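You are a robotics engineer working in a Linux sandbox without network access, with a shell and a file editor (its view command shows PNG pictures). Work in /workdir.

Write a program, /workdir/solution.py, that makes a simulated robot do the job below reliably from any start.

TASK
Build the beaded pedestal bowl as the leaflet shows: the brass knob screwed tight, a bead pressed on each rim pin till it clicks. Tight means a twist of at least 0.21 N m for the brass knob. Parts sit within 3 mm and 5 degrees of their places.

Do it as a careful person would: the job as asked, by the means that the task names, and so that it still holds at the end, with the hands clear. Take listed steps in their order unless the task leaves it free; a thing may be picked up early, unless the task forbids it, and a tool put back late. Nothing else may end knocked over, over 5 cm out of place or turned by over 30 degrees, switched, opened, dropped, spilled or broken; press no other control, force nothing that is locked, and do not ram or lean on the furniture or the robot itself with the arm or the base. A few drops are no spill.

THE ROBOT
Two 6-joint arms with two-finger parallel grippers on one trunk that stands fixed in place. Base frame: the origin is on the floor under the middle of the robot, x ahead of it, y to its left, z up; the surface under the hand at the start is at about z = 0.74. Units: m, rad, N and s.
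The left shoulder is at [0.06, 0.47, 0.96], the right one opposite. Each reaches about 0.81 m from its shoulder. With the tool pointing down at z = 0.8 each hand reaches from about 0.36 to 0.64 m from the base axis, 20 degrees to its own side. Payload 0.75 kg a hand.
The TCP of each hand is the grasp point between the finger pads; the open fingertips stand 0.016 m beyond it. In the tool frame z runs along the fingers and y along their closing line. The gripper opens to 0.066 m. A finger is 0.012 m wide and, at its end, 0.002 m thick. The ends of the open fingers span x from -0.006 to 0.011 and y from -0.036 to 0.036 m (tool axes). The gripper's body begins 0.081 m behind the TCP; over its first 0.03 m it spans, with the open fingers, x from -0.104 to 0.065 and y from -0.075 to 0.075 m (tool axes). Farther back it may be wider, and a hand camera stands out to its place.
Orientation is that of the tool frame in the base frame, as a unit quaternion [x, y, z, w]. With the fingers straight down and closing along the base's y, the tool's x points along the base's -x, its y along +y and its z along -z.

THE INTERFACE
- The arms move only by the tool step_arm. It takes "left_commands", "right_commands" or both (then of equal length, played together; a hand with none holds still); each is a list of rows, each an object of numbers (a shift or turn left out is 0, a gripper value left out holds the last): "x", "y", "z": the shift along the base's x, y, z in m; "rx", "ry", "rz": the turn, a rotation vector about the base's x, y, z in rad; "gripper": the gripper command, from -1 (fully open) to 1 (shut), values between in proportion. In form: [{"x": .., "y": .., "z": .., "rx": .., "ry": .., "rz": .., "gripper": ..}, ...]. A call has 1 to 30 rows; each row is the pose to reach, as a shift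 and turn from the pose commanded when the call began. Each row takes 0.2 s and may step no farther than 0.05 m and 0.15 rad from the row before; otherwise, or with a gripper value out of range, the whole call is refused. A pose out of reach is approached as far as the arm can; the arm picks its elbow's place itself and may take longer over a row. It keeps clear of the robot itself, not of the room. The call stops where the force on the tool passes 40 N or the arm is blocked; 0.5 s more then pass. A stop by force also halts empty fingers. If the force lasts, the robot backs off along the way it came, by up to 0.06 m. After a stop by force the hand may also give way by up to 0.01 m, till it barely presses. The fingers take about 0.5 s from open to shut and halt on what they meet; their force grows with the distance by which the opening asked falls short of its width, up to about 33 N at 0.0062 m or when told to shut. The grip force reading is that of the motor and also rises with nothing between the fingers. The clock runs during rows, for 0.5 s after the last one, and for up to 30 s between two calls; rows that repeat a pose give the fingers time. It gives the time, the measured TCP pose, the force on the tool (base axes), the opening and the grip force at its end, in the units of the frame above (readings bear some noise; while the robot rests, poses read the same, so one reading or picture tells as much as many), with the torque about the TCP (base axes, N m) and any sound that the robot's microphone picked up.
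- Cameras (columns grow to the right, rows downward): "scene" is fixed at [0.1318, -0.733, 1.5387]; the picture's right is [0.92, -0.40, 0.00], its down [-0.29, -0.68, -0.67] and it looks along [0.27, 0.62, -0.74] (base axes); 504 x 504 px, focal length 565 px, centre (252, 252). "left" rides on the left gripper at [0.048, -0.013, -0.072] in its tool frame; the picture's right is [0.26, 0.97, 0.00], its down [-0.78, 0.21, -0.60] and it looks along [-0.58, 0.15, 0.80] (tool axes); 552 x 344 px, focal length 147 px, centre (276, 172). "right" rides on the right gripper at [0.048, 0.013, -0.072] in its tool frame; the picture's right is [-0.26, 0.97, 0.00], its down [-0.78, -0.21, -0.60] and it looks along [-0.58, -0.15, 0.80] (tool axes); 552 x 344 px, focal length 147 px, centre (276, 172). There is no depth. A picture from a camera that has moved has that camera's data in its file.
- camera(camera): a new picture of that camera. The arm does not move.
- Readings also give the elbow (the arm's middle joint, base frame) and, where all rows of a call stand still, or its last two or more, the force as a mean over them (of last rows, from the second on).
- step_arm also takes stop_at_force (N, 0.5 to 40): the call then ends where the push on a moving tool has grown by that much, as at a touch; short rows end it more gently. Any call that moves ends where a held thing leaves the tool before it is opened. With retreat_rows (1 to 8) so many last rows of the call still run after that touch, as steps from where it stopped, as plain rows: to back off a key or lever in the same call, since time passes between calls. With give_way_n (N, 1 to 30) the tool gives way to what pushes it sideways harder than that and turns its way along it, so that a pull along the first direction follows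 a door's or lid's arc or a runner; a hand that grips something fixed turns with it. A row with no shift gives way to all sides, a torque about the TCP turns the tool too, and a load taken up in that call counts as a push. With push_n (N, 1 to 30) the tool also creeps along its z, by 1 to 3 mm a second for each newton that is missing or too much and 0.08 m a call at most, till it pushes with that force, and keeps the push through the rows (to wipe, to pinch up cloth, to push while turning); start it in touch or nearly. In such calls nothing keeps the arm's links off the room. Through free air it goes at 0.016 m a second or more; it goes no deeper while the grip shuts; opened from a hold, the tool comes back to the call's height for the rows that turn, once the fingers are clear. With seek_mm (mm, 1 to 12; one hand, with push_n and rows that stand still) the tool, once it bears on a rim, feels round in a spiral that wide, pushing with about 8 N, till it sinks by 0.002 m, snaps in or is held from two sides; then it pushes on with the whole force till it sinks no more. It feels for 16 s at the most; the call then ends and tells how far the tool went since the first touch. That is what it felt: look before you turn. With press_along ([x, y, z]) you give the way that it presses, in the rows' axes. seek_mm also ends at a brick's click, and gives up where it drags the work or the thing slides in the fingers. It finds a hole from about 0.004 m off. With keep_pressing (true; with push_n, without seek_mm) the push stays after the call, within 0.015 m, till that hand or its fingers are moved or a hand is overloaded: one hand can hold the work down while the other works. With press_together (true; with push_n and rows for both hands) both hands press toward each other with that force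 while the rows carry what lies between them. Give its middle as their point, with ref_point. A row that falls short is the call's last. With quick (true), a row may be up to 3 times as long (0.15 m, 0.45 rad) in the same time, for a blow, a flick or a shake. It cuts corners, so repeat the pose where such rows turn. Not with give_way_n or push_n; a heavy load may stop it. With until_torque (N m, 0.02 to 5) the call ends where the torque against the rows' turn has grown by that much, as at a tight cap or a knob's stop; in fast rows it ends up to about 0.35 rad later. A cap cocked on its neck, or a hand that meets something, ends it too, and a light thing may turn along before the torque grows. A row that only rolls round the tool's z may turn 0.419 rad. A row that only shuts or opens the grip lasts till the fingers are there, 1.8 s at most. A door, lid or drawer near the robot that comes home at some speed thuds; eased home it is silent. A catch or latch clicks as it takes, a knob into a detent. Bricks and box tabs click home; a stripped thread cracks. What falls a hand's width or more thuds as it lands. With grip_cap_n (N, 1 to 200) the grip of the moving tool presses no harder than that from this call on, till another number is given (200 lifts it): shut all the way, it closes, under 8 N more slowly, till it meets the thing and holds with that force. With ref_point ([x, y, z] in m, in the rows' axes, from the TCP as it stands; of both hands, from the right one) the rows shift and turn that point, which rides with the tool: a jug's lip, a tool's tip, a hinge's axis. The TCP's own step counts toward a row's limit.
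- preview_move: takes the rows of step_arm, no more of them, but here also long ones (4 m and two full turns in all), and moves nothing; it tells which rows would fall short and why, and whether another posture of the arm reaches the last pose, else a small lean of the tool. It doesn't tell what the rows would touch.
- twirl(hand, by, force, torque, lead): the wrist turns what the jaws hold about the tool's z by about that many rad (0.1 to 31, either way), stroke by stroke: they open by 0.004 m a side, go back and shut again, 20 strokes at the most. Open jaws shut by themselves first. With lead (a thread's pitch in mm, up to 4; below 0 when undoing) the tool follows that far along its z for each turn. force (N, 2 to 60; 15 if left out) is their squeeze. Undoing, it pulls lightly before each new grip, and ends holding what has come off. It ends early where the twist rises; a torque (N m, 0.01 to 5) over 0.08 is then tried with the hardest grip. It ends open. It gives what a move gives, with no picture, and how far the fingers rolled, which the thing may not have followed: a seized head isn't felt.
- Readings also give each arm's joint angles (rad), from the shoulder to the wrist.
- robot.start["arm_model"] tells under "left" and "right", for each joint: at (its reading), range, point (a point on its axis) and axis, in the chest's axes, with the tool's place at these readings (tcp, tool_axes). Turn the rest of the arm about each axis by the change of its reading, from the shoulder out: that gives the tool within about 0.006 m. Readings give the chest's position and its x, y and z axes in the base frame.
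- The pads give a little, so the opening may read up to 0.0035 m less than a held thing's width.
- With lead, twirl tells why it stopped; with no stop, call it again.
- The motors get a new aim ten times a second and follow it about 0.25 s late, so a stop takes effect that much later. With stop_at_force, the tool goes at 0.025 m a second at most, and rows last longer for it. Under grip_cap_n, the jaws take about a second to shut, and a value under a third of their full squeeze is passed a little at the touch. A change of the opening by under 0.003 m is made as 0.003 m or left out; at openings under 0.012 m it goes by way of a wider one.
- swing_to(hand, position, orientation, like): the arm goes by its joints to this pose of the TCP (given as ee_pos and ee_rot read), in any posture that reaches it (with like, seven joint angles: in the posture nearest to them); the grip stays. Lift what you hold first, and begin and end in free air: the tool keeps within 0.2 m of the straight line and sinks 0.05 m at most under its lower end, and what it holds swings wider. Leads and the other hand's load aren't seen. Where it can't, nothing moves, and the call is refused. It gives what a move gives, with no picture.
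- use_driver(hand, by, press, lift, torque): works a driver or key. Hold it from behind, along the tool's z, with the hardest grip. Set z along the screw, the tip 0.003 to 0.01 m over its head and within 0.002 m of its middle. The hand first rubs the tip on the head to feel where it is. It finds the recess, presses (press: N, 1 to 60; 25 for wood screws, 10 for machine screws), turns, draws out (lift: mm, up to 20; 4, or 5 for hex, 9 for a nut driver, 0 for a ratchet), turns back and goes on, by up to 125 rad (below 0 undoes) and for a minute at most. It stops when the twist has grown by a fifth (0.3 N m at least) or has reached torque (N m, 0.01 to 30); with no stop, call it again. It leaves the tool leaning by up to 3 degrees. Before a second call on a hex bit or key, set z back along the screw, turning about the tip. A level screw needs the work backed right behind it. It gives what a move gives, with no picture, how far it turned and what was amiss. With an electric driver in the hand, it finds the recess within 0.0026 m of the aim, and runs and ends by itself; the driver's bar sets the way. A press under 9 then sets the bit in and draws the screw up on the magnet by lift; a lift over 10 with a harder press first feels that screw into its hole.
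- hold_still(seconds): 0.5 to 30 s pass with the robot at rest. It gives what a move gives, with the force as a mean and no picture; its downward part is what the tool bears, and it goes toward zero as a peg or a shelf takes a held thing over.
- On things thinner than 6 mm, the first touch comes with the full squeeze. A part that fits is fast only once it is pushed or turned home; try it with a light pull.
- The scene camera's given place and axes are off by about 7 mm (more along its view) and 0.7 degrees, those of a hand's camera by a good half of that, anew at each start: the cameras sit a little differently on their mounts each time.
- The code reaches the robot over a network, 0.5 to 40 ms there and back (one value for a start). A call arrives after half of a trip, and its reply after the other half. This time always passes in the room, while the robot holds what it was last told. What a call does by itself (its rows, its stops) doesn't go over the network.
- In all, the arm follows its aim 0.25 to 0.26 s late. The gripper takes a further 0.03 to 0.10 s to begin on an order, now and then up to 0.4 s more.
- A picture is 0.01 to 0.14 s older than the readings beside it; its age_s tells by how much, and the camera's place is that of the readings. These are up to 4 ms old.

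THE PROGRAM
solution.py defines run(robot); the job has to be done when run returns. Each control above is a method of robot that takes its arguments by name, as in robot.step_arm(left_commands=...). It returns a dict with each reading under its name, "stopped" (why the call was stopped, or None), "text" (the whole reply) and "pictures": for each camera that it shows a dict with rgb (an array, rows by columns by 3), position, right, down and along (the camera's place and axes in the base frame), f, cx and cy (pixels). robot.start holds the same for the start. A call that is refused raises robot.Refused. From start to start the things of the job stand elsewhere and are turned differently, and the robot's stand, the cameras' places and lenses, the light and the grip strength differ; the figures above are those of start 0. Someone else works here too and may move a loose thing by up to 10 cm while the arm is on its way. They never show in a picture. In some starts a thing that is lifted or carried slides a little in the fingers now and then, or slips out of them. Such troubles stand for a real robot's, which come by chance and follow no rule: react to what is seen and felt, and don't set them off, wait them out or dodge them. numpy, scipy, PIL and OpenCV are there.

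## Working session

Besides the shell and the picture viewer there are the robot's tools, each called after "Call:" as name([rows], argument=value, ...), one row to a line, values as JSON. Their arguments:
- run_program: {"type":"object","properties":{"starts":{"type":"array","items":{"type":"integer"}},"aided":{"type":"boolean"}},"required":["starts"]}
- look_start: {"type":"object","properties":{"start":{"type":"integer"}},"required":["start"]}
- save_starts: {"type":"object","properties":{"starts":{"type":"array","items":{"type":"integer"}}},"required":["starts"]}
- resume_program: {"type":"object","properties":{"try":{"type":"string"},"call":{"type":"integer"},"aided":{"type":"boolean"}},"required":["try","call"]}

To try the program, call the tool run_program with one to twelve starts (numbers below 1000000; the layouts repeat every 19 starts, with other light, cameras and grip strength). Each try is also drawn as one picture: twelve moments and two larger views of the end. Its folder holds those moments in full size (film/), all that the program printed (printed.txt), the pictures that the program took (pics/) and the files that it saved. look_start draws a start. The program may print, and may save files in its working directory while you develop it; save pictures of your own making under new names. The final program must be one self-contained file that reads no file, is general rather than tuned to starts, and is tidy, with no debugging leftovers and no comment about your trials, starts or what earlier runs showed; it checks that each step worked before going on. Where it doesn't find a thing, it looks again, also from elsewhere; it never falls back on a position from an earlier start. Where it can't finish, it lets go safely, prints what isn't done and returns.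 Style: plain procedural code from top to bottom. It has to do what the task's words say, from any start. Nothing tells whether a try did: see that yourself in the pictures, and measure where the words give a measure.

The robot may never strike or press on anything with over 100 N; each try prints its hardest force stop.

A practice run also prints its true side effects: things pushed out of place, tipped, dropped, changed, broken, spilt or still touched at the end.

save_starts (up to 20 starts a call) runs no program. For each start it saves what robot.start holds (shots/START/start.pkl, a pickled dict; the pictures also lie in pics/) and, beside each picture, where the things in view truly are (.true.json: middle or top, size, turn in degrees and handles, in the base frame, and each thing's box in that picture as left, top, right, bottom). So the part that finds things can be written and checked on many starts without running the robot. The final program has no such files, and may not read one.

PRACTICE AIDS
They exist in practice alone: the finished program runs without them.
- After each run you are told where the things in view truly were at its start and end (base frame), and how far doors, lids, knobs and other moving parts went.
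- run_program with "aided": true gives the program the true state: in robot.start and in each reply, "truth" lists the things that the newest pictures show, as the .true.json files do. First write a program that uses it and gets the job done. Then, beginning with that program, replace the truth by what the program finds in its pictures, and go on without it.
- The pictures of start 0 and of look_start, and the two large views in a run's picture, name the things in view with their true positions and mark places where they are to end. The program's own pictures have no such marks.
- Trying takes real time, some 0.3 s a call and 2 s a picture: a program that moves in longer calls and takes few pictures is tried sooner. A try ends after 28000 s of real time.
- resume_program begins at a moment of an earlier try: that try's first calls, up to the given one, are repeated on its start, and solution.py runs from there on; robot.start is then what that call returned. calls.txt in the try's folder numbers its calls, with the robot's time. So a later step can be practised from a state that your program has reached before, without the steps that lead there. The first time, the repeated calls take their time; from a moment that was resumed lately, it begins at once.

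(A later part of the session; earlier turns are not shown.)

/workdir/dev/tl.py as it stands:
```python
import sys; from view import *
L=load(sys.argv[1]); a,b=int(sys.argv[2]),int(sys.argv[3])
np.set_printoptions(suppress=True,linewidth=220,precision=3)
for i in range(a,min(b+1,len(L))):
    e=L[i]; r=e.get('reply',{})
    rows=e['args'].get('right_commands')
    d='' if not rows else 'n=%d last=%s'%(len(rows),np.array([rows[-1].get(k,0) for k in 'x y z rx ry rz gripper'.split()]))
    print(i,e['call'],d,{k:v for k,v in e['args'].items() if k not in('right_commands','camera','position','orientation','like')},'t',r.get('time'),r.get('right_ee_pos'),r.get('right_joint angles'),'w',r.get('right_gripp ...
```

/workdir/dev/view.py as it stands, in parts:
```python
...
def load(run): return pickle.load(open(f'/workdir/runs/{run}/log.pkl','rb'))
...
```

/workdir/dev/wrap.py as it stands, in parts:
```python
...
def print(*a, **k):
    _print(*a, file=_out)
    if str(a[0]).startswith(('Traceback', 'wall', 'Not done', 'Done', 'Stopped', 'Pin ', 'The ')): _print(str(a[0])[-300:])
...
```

```bash
cd /workdir/dev; python tl.py 039_start31 146 160 | cut -c1-260; python - <<'E'
import pickle
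L=pickle.load(open('/workdir/runs/039_start31/log.pkl','rb'))
for i in (149,151,152,153): print(i,L[i]['reply']['text'][:260].replace('\n',' | '))
E
```

```text
146 step_arm n=6 last=[-0.026 -0.067  0.119  0.03  -0.033  0.024  0.   ] {} t 240.9 [0.3381, -0.3115, 0.9607] [0.178, -0.274, 0.0, 2.361, 0.799, 0.84, -1.48] w 0.0656 F [-0.6, 0.1, -3.6]   
147 step_arm n=30 last=[-0.015  0.115 -0.16  -1.241 -0.912  1.61  -0.297] {} t 247.5 [0.3165, -0.2038, 0.818] [1.08, 0.264, 0.0, 2.327, -1.274, 0.559, -0.948] w 0.0427 F [-2.5, -3.3, 3.6]   
148 camera  {} t None None None w None F None   
149 step_arm n=7 last=[ 0.046  0.009 -0.06   0.013 -0.004  0.005  0.   ] {} t 248.3 [0.3171, -0.2027, 0.818] [1.08, 0.265, 0.0, 2.323, -1.281, 0.555, -0.948] w 0.0427 F [-2.1, -3.0, 3.7]   
150 camera  {} t None None None w None F None   
151 step_arm n=12 last=[ 0.014  0.025 -0.073 -0.453 -0.232  0.746  0.   ] {} t 249.2 [0.3174, -0.2024, 0.8179] [1.079, 0.267, 0.0, 2.323, -1.283, 0.553, -0.941] w 0.0427 F [-1.9, -1.8, 1.2]   
152 step_arm n=15 last=[ 0.005  0.075 -0.057 -0.497 -0.445  1.113  0.   ] {} t 249.9 [0.3175, -0.2023, 0.8179] [1.079, 0.267, 0.0, 2.323, -1.283, 0.553, -0.939] w 0.0427 F [-1.4, -2.1, 2.4]   
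153 step_arm n=15 last=[-0.053  0.093 -0.073 -0.438 -0.442  1.123  0.   ] {} t 250.6 [0.3175, -0.2022, 0.8179] [1.079, 0.267, 0.0, 2.323, -1.283, 0.553, -0.939] w 0.0427 F [-1.7, -1.6, 2.7]   
154 step_arm n=15 last=[-0.113  0.084 -0.097 -0.386 -0.417  1.141  0.   ] {} t 251.3 [0.3178, -0.2021, 0.8179] [1.079, 0.267, 0.0, 2.323, -1.283, 0.553, -0.939] w 0.0427 F [-1.4, -2.5, 1.9]   
155 step_arm n=15 last=[-0.162  0.047 -0.124 -0.352 -0.373  1.162  0.   ] {} t 252.1 [0.3178, -0.202, 0.8179] [1.079, 0.267, 0.0, 2.323, -1.283, 0.552, -0.939] w 0.0427 F [-1.5, -2.0, 2.9]   
156 step_arm n=15 last=[-0.188 -0.012 -0.147 -0.339 -0.319  1.185  0.   ] {} t 252.8 [0.3178, -0.202, 0.8179] [1.079, 0.267, 0.0, 2.321, -1.283, 0.552, -0.939] w 0.0427 F [-1.8, -1.4, 2.1]   
157 step_arm n=15 last=[-0.185 -0.083 -0.163 -0.351 -0.263  1.202  0.   ] {} t 253.5 [0.3179, -0.2019, 0.8179] [1.079, 0.267, 0.0, 2.321, -1.283, 0.552, -0.939] w 0.0427 F [-1.3, -1.9, 2.9]   
158 step_arm n=1 last=[0. 0. 0. 0. 0. 0. 1.] {} t 254.4 [0.3179, -0.2019, 0.8177] [1.079, 0.269, 0.0, 2.321, -1.283, 0.552, -0.939] w 0.0 F [-1.8, -2.2, 2.5]   
159 step_arm n=1 last=[ 0.     0.     0.     0.     0.     0.    -0.297] {} t 255.3 [0.3179, -0.2018, 0.8176] [1.079, 0.269, 0.0, 2.321, -1.285, 0.552, -0.939] w 0.0432 F [-1.5, -2.4, 4.0]   
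160 step_arm n=14 last=[-0.172 -0.057  0.299  0.975 -0.45   0.316  0.   ] {} t 256.3 [0.318, -0.2017, 0.8176] [1.079, 0.269, 0.0, 2.321, -1.285, 0.552, -0.939] w 0.0432 F [-1.0, -2.7, 3.0]   
149 time: 248.3 | left_ee_pos: [0.3284, 0.453, 1.0369] | left_ee_rot: [0.002, 1.0, -0.003, -0.004] | left_force: [-1.2, -0.2, 0.2] | left_wrist_torque: [-0.01, 0.0, 0.01] | left_gripper_width: 0.0659 | left_gripper_force: 0.1 | left_joint angles: [0.058, -0.288, 0.0, 1.951, 0.0
151 time: 249.2 | left_ee_pos: [0.3284, 0.453, 1.0369] | left_ee_rot: [0.002, 1.0, -0.003, -0.004] | left_force: [-0.3, 0.5, -0.5] | left_wrist_torque: [-0.01, 0.01, 0.01] | left_gripper_width: 0.0659 | left_gripper_force: 0.1 | left_joint angles: [0.058, -0.288, 0.0, 1.951, 0.
152 time: 249.9 | left_ee_pos: [0.3284, 0.453, 1.0369] | left_ee_rot: [0.002, 1.0, -0.003, -0.004] | left_force: [0.6, -0.8, -0.6] | left_wrist_torque: [0.04, 0.01, 0.01] | left_gripper_width: 0.0659 | left_gripper_force: 0.1 | left_joint angles: [0.058, -0.288, 0.0, 1.951, 0.0
153 time: 250.6 | left_ee_pos: [0.3284, 0.453, 1.0369] | left_ee_rot: [0.002, 1.0, -0.003, -0.004] | left_force: [1.0, -0.2, 0.8] | left_wrist_torque: [-0.02, -0.01, -0.03] | left_gripper_width: 0.0659 | left_gripper_force: 0.1 | left_joint angles: [0.058, -0.288, 0.0, 1.951, 0
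```

```bash
cd /workdir/dev; python - <<'E'
import pickle,glob,re,collections
L=pickle.load(open('/workdir/runs/039_start31/log.pkl','rb'))
for i in (147,149,151,160): print(i,L[i]['reply']['stopped'],[l for l in L[i]['reply']['text'].split('\n') if not l.startswith(('left_','right_','time','chest'))])
print(list(L[147]['reply']))
for f in sorted(glob.glob('/workdir/runs/03[89]_*/log.pkl')):
    L=pickle.load(open(f,'rb')); c=[]
    for i,e in enumerate(L[1:],1):
        if e['call'] in('step_arm','swing_to') and 'reply' in e:
            x=[l for l in e['reply']['text'].split('\n') if not l.startswith(('left_','right_','time','chest','heard','mean'))]
            if x and 'torque grew' not in x[0] and 'injected' not in str(e['reply']['stopped']): c.append((i,x[0][:110]))
    print(f.split('/')[-2],len(c),c[:2])
E
```

```text
147 None ["right hand out of reach, approached as far as the arm can: row 30 (row 30: the arm would meet the robot's body; short by 0.012 m and 0.0 rad)", "right joints allow a turn about the tool's z of: [4.014, -2.094]"]
149 None ["right hand out of reach, approached as far as the arm can: row 1 (row 1: the arm would meet the robot's body; short by 0.013 m and 0.0 rad)", "right joints allow a turn about the tool's z of: [0.0, 0.0]"]
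151 None ["right hand out of reach, approached as far as the arm can: row 1 (row 1: the arm would meet the robot's body; short by 0.01 m and 0.122 rad)", "right joints allow a turn about the tool's z of: [0.0, 0.0]"]
160 None ["right hand out of reach, approached as far as the arm can: row 1 (row 1: the arm would meet the robot's body; short by 0.021 m and 0.105 rad)", "right joints allow a turn about the tool's z of: [0.0, 0.0]"]
['stopped', 'text', 'time', 'left_ee_pos', 'left_ee_rot', 'left_force', 'left_wrist_torque', 'left_gripper_width', 'left_gripper_force', 'left_joint angles', 'left_elbow', 'right_ee_pos', 'right_ee_rot', 'right_force', 'right_wrist_torque', 'right_gripper_width', 'right_gripper_force', 'right_joint angles', 'right_elbow', 'right hand out of reach, approached as far as the arm can', "right joints allow a turn about the tool's z of", 'chest position', 'chest axes', 'pictures']
038_start18 495 [(1, "left joints allow a turn about the tool's z of: [2.967, -2.967]"), (4, "right joints allow a turn about the tool's z of: [2.269, -3.665]")]
038_start19 526 [(1, "left joints allow a turn about the tool's z of: [2.967, -2.967]"), (4, "right joints allow a turn about the tool's z of: [2.269, -3.665]")]
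038_start20 515 [(1, "left joints allow a turn about the tool's z of: [2.967, -2.967]"), (4, "right joints allow a turn about the tool's z of: [2.269, -3.665]")]
038_start21 506 [(1, "left joints allow a turn about the tool's z of: [2.967, -2.967]"), (4, "right joints allow a turn about the tool's z of: [2.443, -3.665]")]
038_start22 771 [(1, "left joints allow a turn about the tool's z of: [3.142, -2.967]"), (4, "right joints allow a turn about the tool's z of: [2.269, -3.665]")]
038_start23 545 [(1, "left joints allow a turn about the tool's z of: [2.967, -2.967]"), (4, "right joints allow a turn about the tool's z of: [2.269, -3.665]")]
038_start24 508 [(1, "left joints allow a turn about the tool's z of: [2.967, -2.967]"), (4, "right joints allow a turn about the tool's z of: [2.269, -3.665]")]
038_start25 554 [(1, "left joints allow a turn about the tool's z of: [3.142, -2.967]"), (4, "right joints allow a turn about the tool's z of: [2.269, -3.665]")]
038_start26 505 [(1, "left joints allow a turn about the tool's z of: [3.142, -2.967]"), (4, "right joints allow a turn about the tool's z of: [2.269, -3.84]")]
038_start27 498 [(1, "left joints allow a turn about the tool's z of: [2.967, -2.967]"), (4, "right joints allow a turn about the tool's z of: [2.269, -3.665]")]
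038_start28 494 [(1, "left joints allow a turn about the tool's z of: [2.967, -2.967]"), (4, "right joints allow a turn about the tool's z of: [2.443, -3.665]")]
038_start29 501 [(1, "left joints allow a turn about the tool's z of: [2.967, -2.967]"), (4, "right joints allow a turn about the tool's z of: [2.269, -3.665]")]
039_start30 686 [(1, "left joints allow a turn about the tool's z of: [2.967, -2.967]"), (4, "right joints allow a turn about the tool's z of: [2.269, -3.665]")]
039_start31 119 [(1, "left joints allow a turn about the tool's z of: [2.967, -2.967]"), (4, "right joints allow a turn about the tool's z of: [2.269, -3.665]")]
039_start32 357 [(1, "left joints allow a turn about the tool's z of: [2.967, -2.967]"), (4, "right joints allow a turn about the tool's z of: [2.269, -3.665]")]
039_start33 307 [(1, "left joints allow a turn about the tool's z of: [2.967, -2.967]"), (4, "right joints allow a turn about the tool's z of: [2.443, -3.665]")]
039_start34 321 [(1, "left joints allow a turn about the tool's z of: [3.142, -2.967]"), (4, "right joints allow a turn about the tool's z of: [2.269, -3.665]")]
039_start35 351 [(1, "left joints allow a turn about the tool's z of: [2.967, -2.967]"), (4, "right joints allow a turn about the tool's z of: [2.269, -3.665]")]
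039_start36 88 [(1, "left joints allow a turn about the tool's z of: [3.142, -2.967]"), (4, "right joints allow a turn about the tool's z of: [2.269, -3.665]")]
039_start37 301 [(1, "left joints allow a turn about the tool's z of: [3.142, -2.967]"), (4, "right joints allow a turn about the tool's z of: [2.269, -3.665]")]
```

```bash
cd /workdir && ls dev && wc -l dev/p*.py
```

```text
003_start2.pkl
003_start2c.pkl
003_start6.pkl
003_start6c.pkl
a10.py
a11.py
a12.py
a13.py
a2.py
a3.py
a4.py
a5.py
a6.py
a7.py
a8.py
a9.py
bak031
bak038
base.py
build.sh
common.py
e10.py
e11.py
e12.py
e13.py
e14.py
e15.py
e16.py
e17.py
e18.py
e2.py
e3.py
e4.py
e5.py
e6.py
e7.py
e8.py
e9.py
final.sh
g.py
grid0.py
grid1.py
inject.py
k.py
lag.py
lv.py
old_p4.txt
p1_core.py
p2_vision.py
p3_plan.py
p4_find.py
p5_job.py
plan.txt
probe.py
rp.py
sum.py
t1.py
t10.py
t11.py
t12.py
t13.py
t14.py
t15.py
t16.py
t17.py
t18.py
t19.py
t2.py
t20.py
t21.py
t22.py
t23.py
t24.py
t25.py
t26.py
t3.py
t4.py
t5.py
t6.py
t7.py
t8.py
t9.py
tl.py
view.py
wrap.py
  491 dev/p1_core.py
  265 dev/p2_vision.py
  181 dev/p3_plan.py
  224 dev/p4_find.py
  332 dev/p5_job.py
   12 dev/probe.py
 1505 total
```

```bash
cd /workdir/dev && cat p1_core.py
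```

```text
"""Build the beaded pedestal bowl with the right arm.

All places are in the frame of the cutting mat (origin in the middle of its top). The mat's 20 mm grid gives the
true pose of the hand camera in every picture; the arm's joint offsets are fitted to these poses as they come in.
"""
from contextlib import suppress
from types import SimpleNamespace

import cv2
import numpy as np
from scipy.optimize import lsq_linear
from scipy.spatial.transform import Rotation

PITCH = 0.02
MAT_HALF = np.array([0.16, 0.36])
JOINTS = [0, 1, 3, 4, 5, 6]
FINE = [1, 3, 4]
PLAY = np.array([0.0017, 0.012, 0.008, 0.0025, 0.003, 0.0015])   # lag of each joint behind its aim from friction
SAG = np.array([0.0, -0.015, -0.006, 0.0, 0.0, 0.0])
STIFFNESS = np.array([240.0, 240.0, 240.0, 100.0, 100.0, 100.0])
GIVE = np.array([0.001] * 3 + [0.003] * 3)                       # how far the camera may lie from its fitted pose
OPENING, WRIST = 0.066, 0.2
UP = np.array([0.0, 0.0, 1.0])

S = SimpleNamespace()


class Trouble(Exception):
    """A step that cannot be finished."""


class Dropped(Exception):
    """A part has slipped out of the fingers."""


# ---------------------------------------------------------------- geometry

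def turn(w):
    return cv2.Rodrigues(np.asarray(w, float))[0]


def turn_of(R):
    return Rotation.from_matrix(R).as_rotvec()


def nearest_rotation(M):
    U, _, V = np.linalg.svd(M)
    return U @ V


def gap(p, R, p0, R0):
    return np.r_[p - p0, turn_of(R @ R0.T)]


def length(v):
    return float(np.linalg.norm(v))


def at_height(p, z):
    return np.array([p[0], p[1], z])


def attitude(yaw, pitch=0.0, roll=0.0):
    """Tool axes: fingers down, leaning by pitch toward the heading yaw, the camera on the near side."""
    return turn([0, 0, yaw]) @ turn([0, -pitch, 0]) @ turn([roll, 0, 0]) @ np.diag([-1.0, 1.0, -1.0])


def least_turn(a, b):
    """The smallest turn, as a vector, that takes the direction a to b."""
    axis = np.cross(a, b)
    return axis * np.arctan2(length(axis), a @ b) / max(length(axis), 1e-9)


def wrap(angle):
    return (angle + np.pi) % (2 * np.pi) - np.pi


def lean_and_yaw(R):
    lean = least_turn(-UP, R[:, 2])
    x = turn(-lean) @ R[:, 0]
    return lean, np.arctan2(-x[1], -x[0])


def heading(p):
    """Direction from the shoulder to a place."""
    shoulder = S.theta[:3] + turn(S.theta[3:6]) @ (S.arm.point[1] - S.origin)
    return float(np.arctan2(p[1] - shoulder[1], p[0] - shoulder[0]))


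# ---------------------------------------------------------------- the mat's grid

def rays(pic, uv):
    uv = np.asarray(uv, float)
    return np.concatenate([(uv - [pic['cx'], pic['cy']]) / pic['f'], np.ones(uv.shape[:-1] + (1,))], -1)


def green_mask(rgb):
    soft = cv2.GaussianBlur(rgb.astype(np.float32), (0, 0), 1.5)
    r, g, b = soft[..., 0], soft[..., 1], soft[..., 2]
    return (g - r > 0.05 * g) & (g > 50) & (g > 0.92 * b)


def grid_points(pic):
    """Rays through the middles of thin bright lines on the mat, and the lines' normals in the picture."""
    green = cv2.erode(green_mask(pic['rgb']).astype(np.uint8), np.ones((5, 5), np.uint8)) > 0
    g = cv2.GaussianBlur(np.log(pic['rgb'].astype(np.float32) @ np.float32([1, 0.5, 0.5]) + 20), (0, 0), 1.0)
    gx, gy = cv2.Sobel(g, -1, 1, 0, ksize=1) / 2, cv2.Sobel(g, -1, 0, 1, ksize=1) / 2
    xx, yy, xy = cv2.Sobel(g, -1, 2, 0, ksize=1), cv2.Sobel(g, -1, 0, 2, ksize=1), cv2.Sobel(g, -1, 1, 1, ksize=3) / 4
    angle = 0.5 * np.arctan2(-2 * cv2.GaussianBlur(xy, (0, 0), 1.2), cv2.GaussianBlur(yy - xx, (0, 0), 1.2))
    nx, ny = np.cos(angle), np.sin(angle)
    across = xx * nx * nx + 2 * xy * nx * ny + yy * ny * ny
    t = -(gx * nx + gy * ny) / np.minimum(across, -1e-6)
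    ok = green & (across < -0.007) & (np.maximum(abs(t * nx), abs(t * ny)) <= 0.52)
    ok &= abs(xx + yy - across) < -0.5 * across
    v, u = np.nonzero(ok)
    return rays(pic, np.c_[u + 0.5 + (t * nx)[ok], v + 0.5 + (t * ny)[ok]]), np.c_[nx[ok], ny[ok]]


def grid_terms(ray, normal, f, c, R):
    """Where line points meet the mat, which way their line runs, and how that changes with the camera's pose."""
    d = ray @ R.T
    down = np.maximum(-d[:, 2], 1e-3)
    a, b, h = d[:, 0] / down, d[:, 1] / down, c[2]
    gx = (R[0, :2] + a[:, None] * R[2, :2]) * (h / down / f)[:, None]
    gy = (R[1, :2] + b[:, None] * R[2, :2]) * (h / down / f)[:, None]
    sx, sy = np.hypot(*gx.T), np.hypot(*gy.T)
    ax, ay = abs((gx * normal).sum(1)) / sx, abs((gy * normal).sum(1)) / sy
    on_y = ay > ax
    one, zero = np.ones_like(a), np.zeros_like(a)
    J = np.where(on_y[:, None], np.c_[zero, one, b, h * (1 + b * b), -h * a * b, h * a],
                 np.c_[one, zero, a, h * a * b, -h * (1 + a * a), -h * b])
    per_pixel = np.where(on_y, sy, sx)
    usable = (np.maximum(ax, ay) > 0.95) & (per_pixel < 0.0045) & (down > 0.15)
    return c[:2] + h * np.c_[a, b], on_y, J, np.hypot(0.25 * per_pixel, 0.0003), usable


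def grid_fit(ray, normal, f, c0, R0, seed, spread):
    """Fit the camera's pose to the grid: from a patch round the seed outward, or with no seed to all of it at once."""
    c, R = c0.copy(), R0.copy()
    hit, on_y, J, sigma, usable = grid_terms(ray, normal, f, c, R)
    far = np.zeros(len(hit)) if seed is None else np.hypot(*(hit - hit[seed]).T)
    for k in (0, 1):
        near = usable & (far < 0.03) & (on_y == k)
        c[k] -= np.angle(np.exp(2j * np.pi * hit[near, k] / PITCH).sum()) * PITCH / (2 * np.pi)
    prior = 1 / np.array([0.02, 0.02, spread[0], spread[1], spread[1], spread[1]]) ** 2
    for reach, soft in ((0.03, 8), (0.03, 4), (0.045, 4), (0.065, 4), (0.1, 4), (0.15, 4), (0.25, 4), (1, 4), (1, 3), (1, 3), (1, 3)):
        hit, on_y, J, sigma, usable = grid_terms(ray, normal, f, c, R)
        value = np.where(on_y, hit[:, 1], hit[:, 0])
        miss = value - PITCH * np.round(value / PITCH)
        w = (usable & (far < reach)) / (1 + (miss / (soft * sigma)) ** 2) ** 2 / sigma ** 2 / 10
        H = (J * w[:, None]).T @ J + np.diag(prior)
        step = -np.linalg.solve(H, J.T @ (w * miss) + prior * gap(c, R, c0, R0))
        c, R = c + step[:3], turn(step[3:]) @ R
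    return SimpleNamespace(c=c, R=R, H=H, good=int((usable & (abs(miss) < 2.5 * sigma)).sum()), all=int(usable.sum()))


def grid_pose(pic, c0, R0, spread):
    """The camera's pose over the mat, up to whole cells of the grid; None where too little of it shows."""
    ray, normal = grid_points(pic)
    hit, on_y, _, _, usable = grid_terms(ray, normal, pic['f'], c0, R0)
    index = np.nonzero(usable)[0]
    if len(index) < 150:
        return None
    seeds = index[np.linspace(0, len(index) - 1, 60).astype(int)]
    near = (np.linalg.norm(hit[seeds, None] - hit[None], axis=2) < 0.03) & usable
    merit = np.minimum((near & on_y).sum(1), (near & ~on_y).sum(1))
    best = None
    for seed in [None, *seeds[np.argsort(-merit)][[0, 4, 8, 14, 20, 28]]]:
        fit = grid_fit(ray, normal, pic['f'], c0, R0, seed, spread)
        if best is None or fit.good > best.good:
            best = fit
        if best.good > 0.85 * best.all:
            break
    return best if best.good > 0.65 * best.all else None


def cell_votes(pic, c, R, shifts):
    """How well the mat's outline fits the green area, for shifts of the camera by whole cells."""
    green = green_mask(pic['rgb'])[2::4, 2::4]
    soft = cv2.GaussianBlur(pic['rgb'].astype(np.float32), (0, 0), 1.5)[2::4, 2::4]
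    wood = (soft[..., 0] > 0.99 * soft[..., 1]) & (soft[..., 0] > 1.05 * soft[..., 2]) & (soft[..., 0] > 90)
    v, u = np.mgrid[2:pic['rgb'].shape[0]:4, 2:pic['rgb'].shape[1]:4]
    d = rays(pic, np.stack([u, v], -1) + 0.5) @ R.T
    ok = d[..., 2] < -0.2 * np.linalg.norm(d, axis=-1)
    hit = c[:2] + c[2] * d[ok][:, :2] / -d[ok][:, 2:]
    inside = abs(hit[None] + PITCH * shifts[:, None, None]) < MAT_HALF
    return (inside[..., 0] * (green[ok] * 1.0 - wood[ok])) @ inside[..., 1].T


# ---------------------------------------------------------------- the arm's model

def read_arm_model(start):
    model, chest = start['arm_model']['right'], np.array(start['chest position'])
    axis, (low, high) = np.array(model['axis'])[JOINTS], np.array(model['range'])[JOINTS].T
    low[2] = 0.25   # the elbow stays a little bent
    return SimpleNamespace(at=np.array(model['at'])[JOINTS], point=np.array(model['point'])[JOINTS] + chest,
                           axis=axis / np.linalg.norm(axis, axis=1)[:, None], tcp=np.array(model['tcp']) + chest,
                           R=nearest_rotation(np.array(model['tool_axes']).T), low=low + 0.02, high=high - 0.02)


def read_pose(reply, hand='right'):
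    return np.array(reply[hand + '_ee_pos']), Rotation.from_quat(reply[hand + '_ee_rot']).as_matrix()


def nominal_tool(q):
    """Pose and Jacobian of the tool in the base frame, as the robot reckons them."""
    R, t, points, axes = np.eye(3), np.zeros(3), [], []
    for p, a, dq in zip(S.arm.point, S.arm.axis, q - S.arm.at):
        points.append(R @ p + t)
        axes.append(R @ a)
        Rj = turn(a * dq)
        t, R = R @ (p - Rj @ p) + t, R @ Rj
    tcp, axes = R @ S.arm.tcp + t, np.array(axes)
    return tcp, R @ S.arm.R, np.r_[np.cross(axes, tcp - np.array(points)).T, axes.T]


def fitted_tool(q):
    """The same in the mat's frame. S.theta: the mat's pose, the joints' offsets, the camera's seat."""
    p, R, J = nominal_tool(q + S.theta[6:12])
    B = turn(S.theta[3:6])
    return B @ (p - S.origin) + S.theta[:3], B @ R, np.r_[B @ J[:3], B @ J[3:]]


def true_tool(q):
    """The fitted pose with the bend that the last picture showed."""
    p, R, J = fitted_tool(q)
    return p + S.bend[:3], turn(S.bend[3:]) @ R, J


def camera_on(p, R):
    return p + R @ (S.seat[0] + S.theta[12:15]), R @ turn(S.theta[15:18]) @ S.seat[1]


def joints_for(model, p, R, q):
    """Joint angles for a pose; out of reach, the attitude gives way before the place."""
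    weight, q = np.array([1.0, 1.0, 1.0, 0.03, 0.03, 0.03]), np.clip(q, S.arm.low, S.arm.high)
    for _ in range(25):
        p0, R0, J = model(q)
        bounds = np.maximum(S.arm.low - q, -0.2), np.minimum(S.arm.high - q, 0.2)
        step = lsq_linear(J * weight[:, None], gap(p, R, p0, R0) * weight, bounds, method='bvls').x
        q = q + step
        if length(step) < 5e-4:
            break
    return q


def calibrate():
    """Fit S.theta to the camera poses seen with an unloaded hand."""
    prior = 1 / np.r_[0.04, 0.04, 0.002, 0.002, 0.002, 0.08, [0.06] * 6, [0.004] * 3, [0.008] * 3] ** 2
    for _ in range(3):
        H, g = np.diag(prior), -prior * S.theta
        for q, fix, weight in S.fixes:
            p, R, J = fitted_tool(q)
            c, Rc = camera_on(p, R)
            A = np.zeros((6, 18))
            A[:, :6] = np.eye(6)
            A[:3, 3:6] = np.cross(np.eye(3), c - S.theta[:3]).T
            A[:, 6:12] = J
            A[:3, 6:12] += np.cross(J[3:].T, c - p).T
            A[:3, 12:15] = A[3:, 15:18] = R
            miss = gap(fix.c, fix.R, c, Rc)
            W = weight / (1 + miss @ weight @ miss / 30)
            H, g = H + A.T @ W @ A, g + A.T @ W @ miss
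        S.theta = S.theta + np.linalg.solve(H, g)


def view_from(p, R, rgb):
    c, Rc = camera_on(p, R)
    return SimpleNamespace(rgb=rgb, f=S.lens.f, cx=S.lens.cx, cy=S.lens.cy, c=c, R=Rc, tool=(p, R), width=S.width)


def look(learn=False):
    """A picture from the right hand with the camera's true pose (c, R); it also corrects the tool's pose."""
    pic = S.robot.camera(camera='right')['pictures']['right']
    p, R, _ = fitted_tool(S.q)
    c0, R0 = camera_on(*true_tool(S.q)[:2])
    fix = grid_pose(pic, c0, R0, (0.008, 0.08) if len(S.fixes) < 6 else (0.003, 0.02))
    if fix is not None:
        fix.c[:2] -= PITCH * np.round((fix.c - c0)[:2] / PITCH)
        miss = gap(fix.c, fix.R, *camera_on(p, R))
    if fix is not None and (len(S.fixes) < 12 or miss @ np.linalg.solve(np.linalg.inv(fix.H) + np.diag(GIVE ** 2), miss) < 25):
        if learn:
            slack = np.diag(np.array([0.0003] * 3 + [0.001] * 3) ** 2)
            S.fixes.append((S.q, fix, np.linalg.inv(np.linalg.inv(fix.H) + slack)))
            calibrate()
            p, R, _ = fitted_tool(S.q)
        c, Rc = camera_on(p, R)
        trust = np.diag(1 / GIVE ** 2) * (0.1 if S.carried and S.carried.part is not BEAD else 1.0)
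        off = np.linalg.solve(fix.H + trust, fix.H @ gap(fix.c, fix.R, c, Rc))
        S.bend = np.r_[off[:3] + np.cross(off[3:], p - c), off[3:]]
    S.p, S.R, _ = true_tool(S.q)
    return prepare(view_from(S.p, S.R, pic['rgb']))


# ---------------------------------------------------------------- moving

def note(reply):
    """Take in the readings of a call; the pose reading is finer than that of the joints."""
    S.reply, S.width = reply, reply['right_gripper_width']
    S.clicks += 'snap' in str(reply.get('heard'))
    q = np.array(reply['right_joint angles'])[JOINTS]
    p, R, J = nominal_tool(q)
    w = np.array([1e4] * 3 + [1.2e3] * 3)
    S.q = q + np.linalg.lstsq(np.r_[J * w[:, None], 3e3 * np.eye(6)], np.r_[gap(*read_pose(reply), p, R) * w, np.zeros(6)], rcond=None)[0]
    S.p, S.R, _ = true_tool(S.q)


def check_load():
    if S.carried and S.width < 0.5 * S.carried.part.width:
        raise Dropped


def as_row(shift, gripper=None):
    row = dict(zip(('x', 'y', 'z', 'rx', 'ry', 'rz'), map(float, shift)))
    if gripper is not None:
        row['gripper'] = float(gripper)
    return row


def play(aims, gripper=None, **options):
    """Send joint aims as rows of the tool's pose."""
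    p0, R0, _ = nominal_tool(S.aim)
    steps, last = [], S.aim
    for aim in aims:
        step = gap(*nominal_tool(aim)[:2], *nominal_tool(last)[:2])
        parts = int(max(length(step[:3]) / 0.045, length(step[3:]) / 0.135, abs(aim[5] - last[5]) / 0.135)) + 1
        steps += [last + (aim - last) * (i + 1) / parts for i in range(parts)]
        last = aim
    for first in range(0, len(steps), 30):
        rows = [as_row(gap(*nominal_tool(aim)[:2], p0, R0), gripper) for aim in steps[first:first + 30]]
        note(S.robot.step_arm(right_commands=rows, **options))
        S.aim = steps[first:first + 30][-1]
        p0, R0, _ = nominal_tool(S.aim)
        if S.reply['stopped'] or 'out of reach' in S.reply['text'] and abs(S.aim - S.q - S.sag).max() > 0.035:
            S.aim, S.exact = S.q + S.sag, False
            break
    check_load()


def joints_along(p0, R0, q, p, R, step):
    """Joint angles along a straight line; the wrist rolls the way round that its range allows."""
    (lean0, yaw0), (lean, yaw) = lean_and_yaw(R0), lean_and_yaw(R)
    roll = wrap(yaw - yaw0)
    end = q[5] - roll + wrap(heading(p - WRIST * R[:, 2]) - heading(p0 - WRIST * R0[:, 2]))
    roll += end - wrap(end)
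    n = int(max(length(p - p0) / step, (length(lean - lean0) + abs(roll)) / (4 * step))) + 1
    path = []
    for share in np.arange(1, n + 1) / n:
        q = joints_for(true_tool, p0 + share * (p - p0), turn(lean0 + share * (lean - lean0)) @ attitude(yaw0 + share * roll), q)
        path.append(q)
    return path


def droop(q):
    """The part of the joints' sag that comes from the hand's weight."""
    return 6.5 * nominal_tool(q)[2][2] / STIFFNESS


def move(*poses, step=0.03, gripper=None, free=True):
    """Go through the poses in straight lines, each joint's aim led by its friction and sag. free: nothing is to be touched."""
    path = [S.q]
    for last, pose in zip(((S.p, S.R),) + poses, poses):
        path += joints_along(*last, path[-1], *pose, step)
    lead, aims = S.aim - S.q - S.sag, []
    for before, after in zip(path, path[1:]):
        lead = np.where(abs(after - before) > 0.0005, PLAY * np.sign(after - before), lead)
        aims.append(after + S.sag + droop(after) - droop(S.q) + lead)
    q0, S.sag = S.q, S.sag + droop(path[-1]) - droop(S.q)
    play(aims, gripper)
    if S.reply['stopped']:
        note(S.robot.hold_still(seconds=1))
        check_load()
        if free:
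            raise Trouble('the arm was stopped on its way')
    elif free and abs(path[-1] - S.q).max() < 0.04:
        moved = abs(S.q - q0)
        S.sag = S.sag + np.clip(moved / 0.04, 0.1, 0.8) * (path[-1] - S.q) * (abs(path[-1] - q0) > 0.0005)


def fine_step(point, target):
    """Turns of the shoulder and the two wrist hinges that bring a point of the tool frame to a target."""
    J, arm = true_tool(S.q)[2], S.R @ point
    step = np.zeros(6)
    step[FINE] = np.linalg.solve((J[:3] + np.cross(J[3:].T, arm).T)[:, FINE], target - S.p - arm)
    return step


def shoulder_aim(step):
    """The aim that turns the shoulder alone by a step; where it turns back it has its friction to cross first."""
    aim, way = S.aim.copy(), np.sign(step)
    aim[1] = S.q[1] + S.sag[1] + step + way * max(way * (S.aim - S.q - S.sag)[1], PLAY[1])
    return aim


def settle(target, point=np.zeros(3), within=0.0005, slack=0.0015):
    """Bring a point of the tool over a target by the wrist, which a dying shake frees from its friction."""
    for _ in range(7):
        step = fine_step(point, target)
        lift = abs(step[1]) > 2 * slack
        if not lift and length(step[3:5]) * WRIST < within:
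            return
        aim, wanted = shoulder_aim(step[1]) if lift else S.aim.copy(), S.q + step
        aim[3:5] = (wanted + S.sag)[3:5]
        play([aim + np.r_[0, 0, 0, shake, shake, 0] for shake in (0.015, -0.012, 0.009, -0.006, 0.003, 0.0)])
        S.sag = S.sag + (wanted - S.q) * [0, 0, 0, 0.5, 0.5, 0]


def sink(step):
    """Lower the tool slowly by the shoulder alone."""
    aim, rows = shoulder_aim(step), int(step / 0.004) + 1
    play([aim - np.r_[0, step * (rows - 1 - i) / rows, 0, 0, 0, 0] for i in range(rows)])


def lead_for(force):
    """How far the joints' aims must lie ahead for the tool to push with this force."""
    bend = true_tool(S.q)[2][:3].T @ force / STIFFNESS
    return bend + np.clip(bend, -PLAY / 2, PLAY / 2)


def jaws(width):
    return float(np.clip(1 - 2 * width / OPENING, -1, 1))


def set_jaws(width):
    """Open or shut to a width; 0 grips."""
    note(S.robot.step_arm(right_commands=[as_row(np.zeros(6), jaws(width))]))


def begin(robot):
    S.robot, S.arm = robot, read_arm_model(robot.start)
    S.origin, S.theta, S.bend, S.sag = np.array([0.4, -0.15, 0.745]), np.zeros(18), np.zeros(6), SAG
    S.fixes, S.things, S.beads, S.clicks = [], [], {}, 0
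    S.plinth = S.dish = S.carried = S.lost = None
    pic = robot.start['pictures']['right']
    S.lens, (p, R) = SimpleNamespace(**pic), read_pose(robot.start)
    S.seat = R.T @ (pic['position'] - p), nearest_rotation(R.T @ np.array([pic['right'], pic['down'], pic['along']]).T)
    note(robot.start)
    S.aim, S.exact = S.q + S.sag, False


def swing(p, R):
    """Go to a pose by the joints; from then on the pose that the robot aims at is known exactly."""
    aim = joints_for(true_tool, p, R, S.q) + S.sag
    p, R, _ = nominal_tool(aim)
    try:
        note(S.robot.swing_to(hand='right', position=p.tolist(), orientation=Rotation.from_matrix(R).as_quat().tolist(),
                              like=np.insert(aim, 2, 0.0).tolist()))
    except S.robot.Refused:
        return
    S.aim, S.exact = (S.q + S.sag, False) if S.reply['stopped'] else (aim, True)
    check_load()


def park_left_arm():
    p, _ = read_pose(S.reply, 'left')
    way = np.array([0.33, 0.45, 1.03]) - p
    n = int(length(way) / 0.04) + 1
    note(S.robot.step_arm(left_commands=[as_row(np.r_[way * i / n, 0, 0, 0]) for i in range(1, n + 1)]))


def find_mat():
    """Find which cell of the grid the camera is over, by the mat's outline."""
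    shifts = np.arange(-6, 7)
    for x, y, z, yaw, pitch in ((-0.02, -0.2, 0.25, 0.2, -0.2), (0.0, -0.1, 0.27, 0.6, -0.2), (-0.04, -0.28, 0.22, 0.0, -0.1)):
        swing(np.array([x, y, z]), attitude(yaw, pitch))
        pic = S.robot.camera(camera='right')['pictures']['right']
        c0, R0 = camera_on(S.p, S.R)
        fix = grid_pose(pic, c0, R0, (0.008, 0.08))
        if fix is None:
            continue
        votes = cell_votes(pic, fix.c, fix.R, shifts)
        i, j = np.unravel_index(votes.argmax(), votes.shape)
        if votes[i, j] - np.sort(votes.ravel())[-2] >= 10:
            fix.c[:2] += PITCH * shifts[[i, j]]
            S.fixes.append((S.q, fix, np.diag(1 / GIVE ** 2)))
            calibrate()
            S.p, S.R, _ = true_tool(S.q)
            return
    raise Trouble('the mat was not found')


def survey():
    """Look over the mat from many sides; this also calibrates the arm."""
    views = []
    for x, y, z, yaw, pitch, roll in ((0.0, -0.22, 0.16, -30, -10, 0), (0.02, -0.22, 0.13, 60, 0, 0), (-0.04, -0.2, 0.12, 20, 22, 0),
                                      (-0.05, -0.1, 0.15, 110, -5, 0), (-0.05, -0.05, 0.16, 40, -20, 0), (-0.06, 0.05, 0.16, 0, 0, 20),
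                                      (-0.04, 0.12, 0.17, 60, 10, -15), (0.0, 0.17, 0.18, 55, 20, 0), (0.06, 0.03, 0.2, 100, 0, 0),
                                      (0.08, 0.0, 0.19, -20, 0, 0), (0.02, -0.03, 0.18, 40, 10, 0)):
        move((np.array([x, y, z]), attitude(*np.radians([yaw, pitch, roll]))))
        views.append(look(learn=True))
    return views
```

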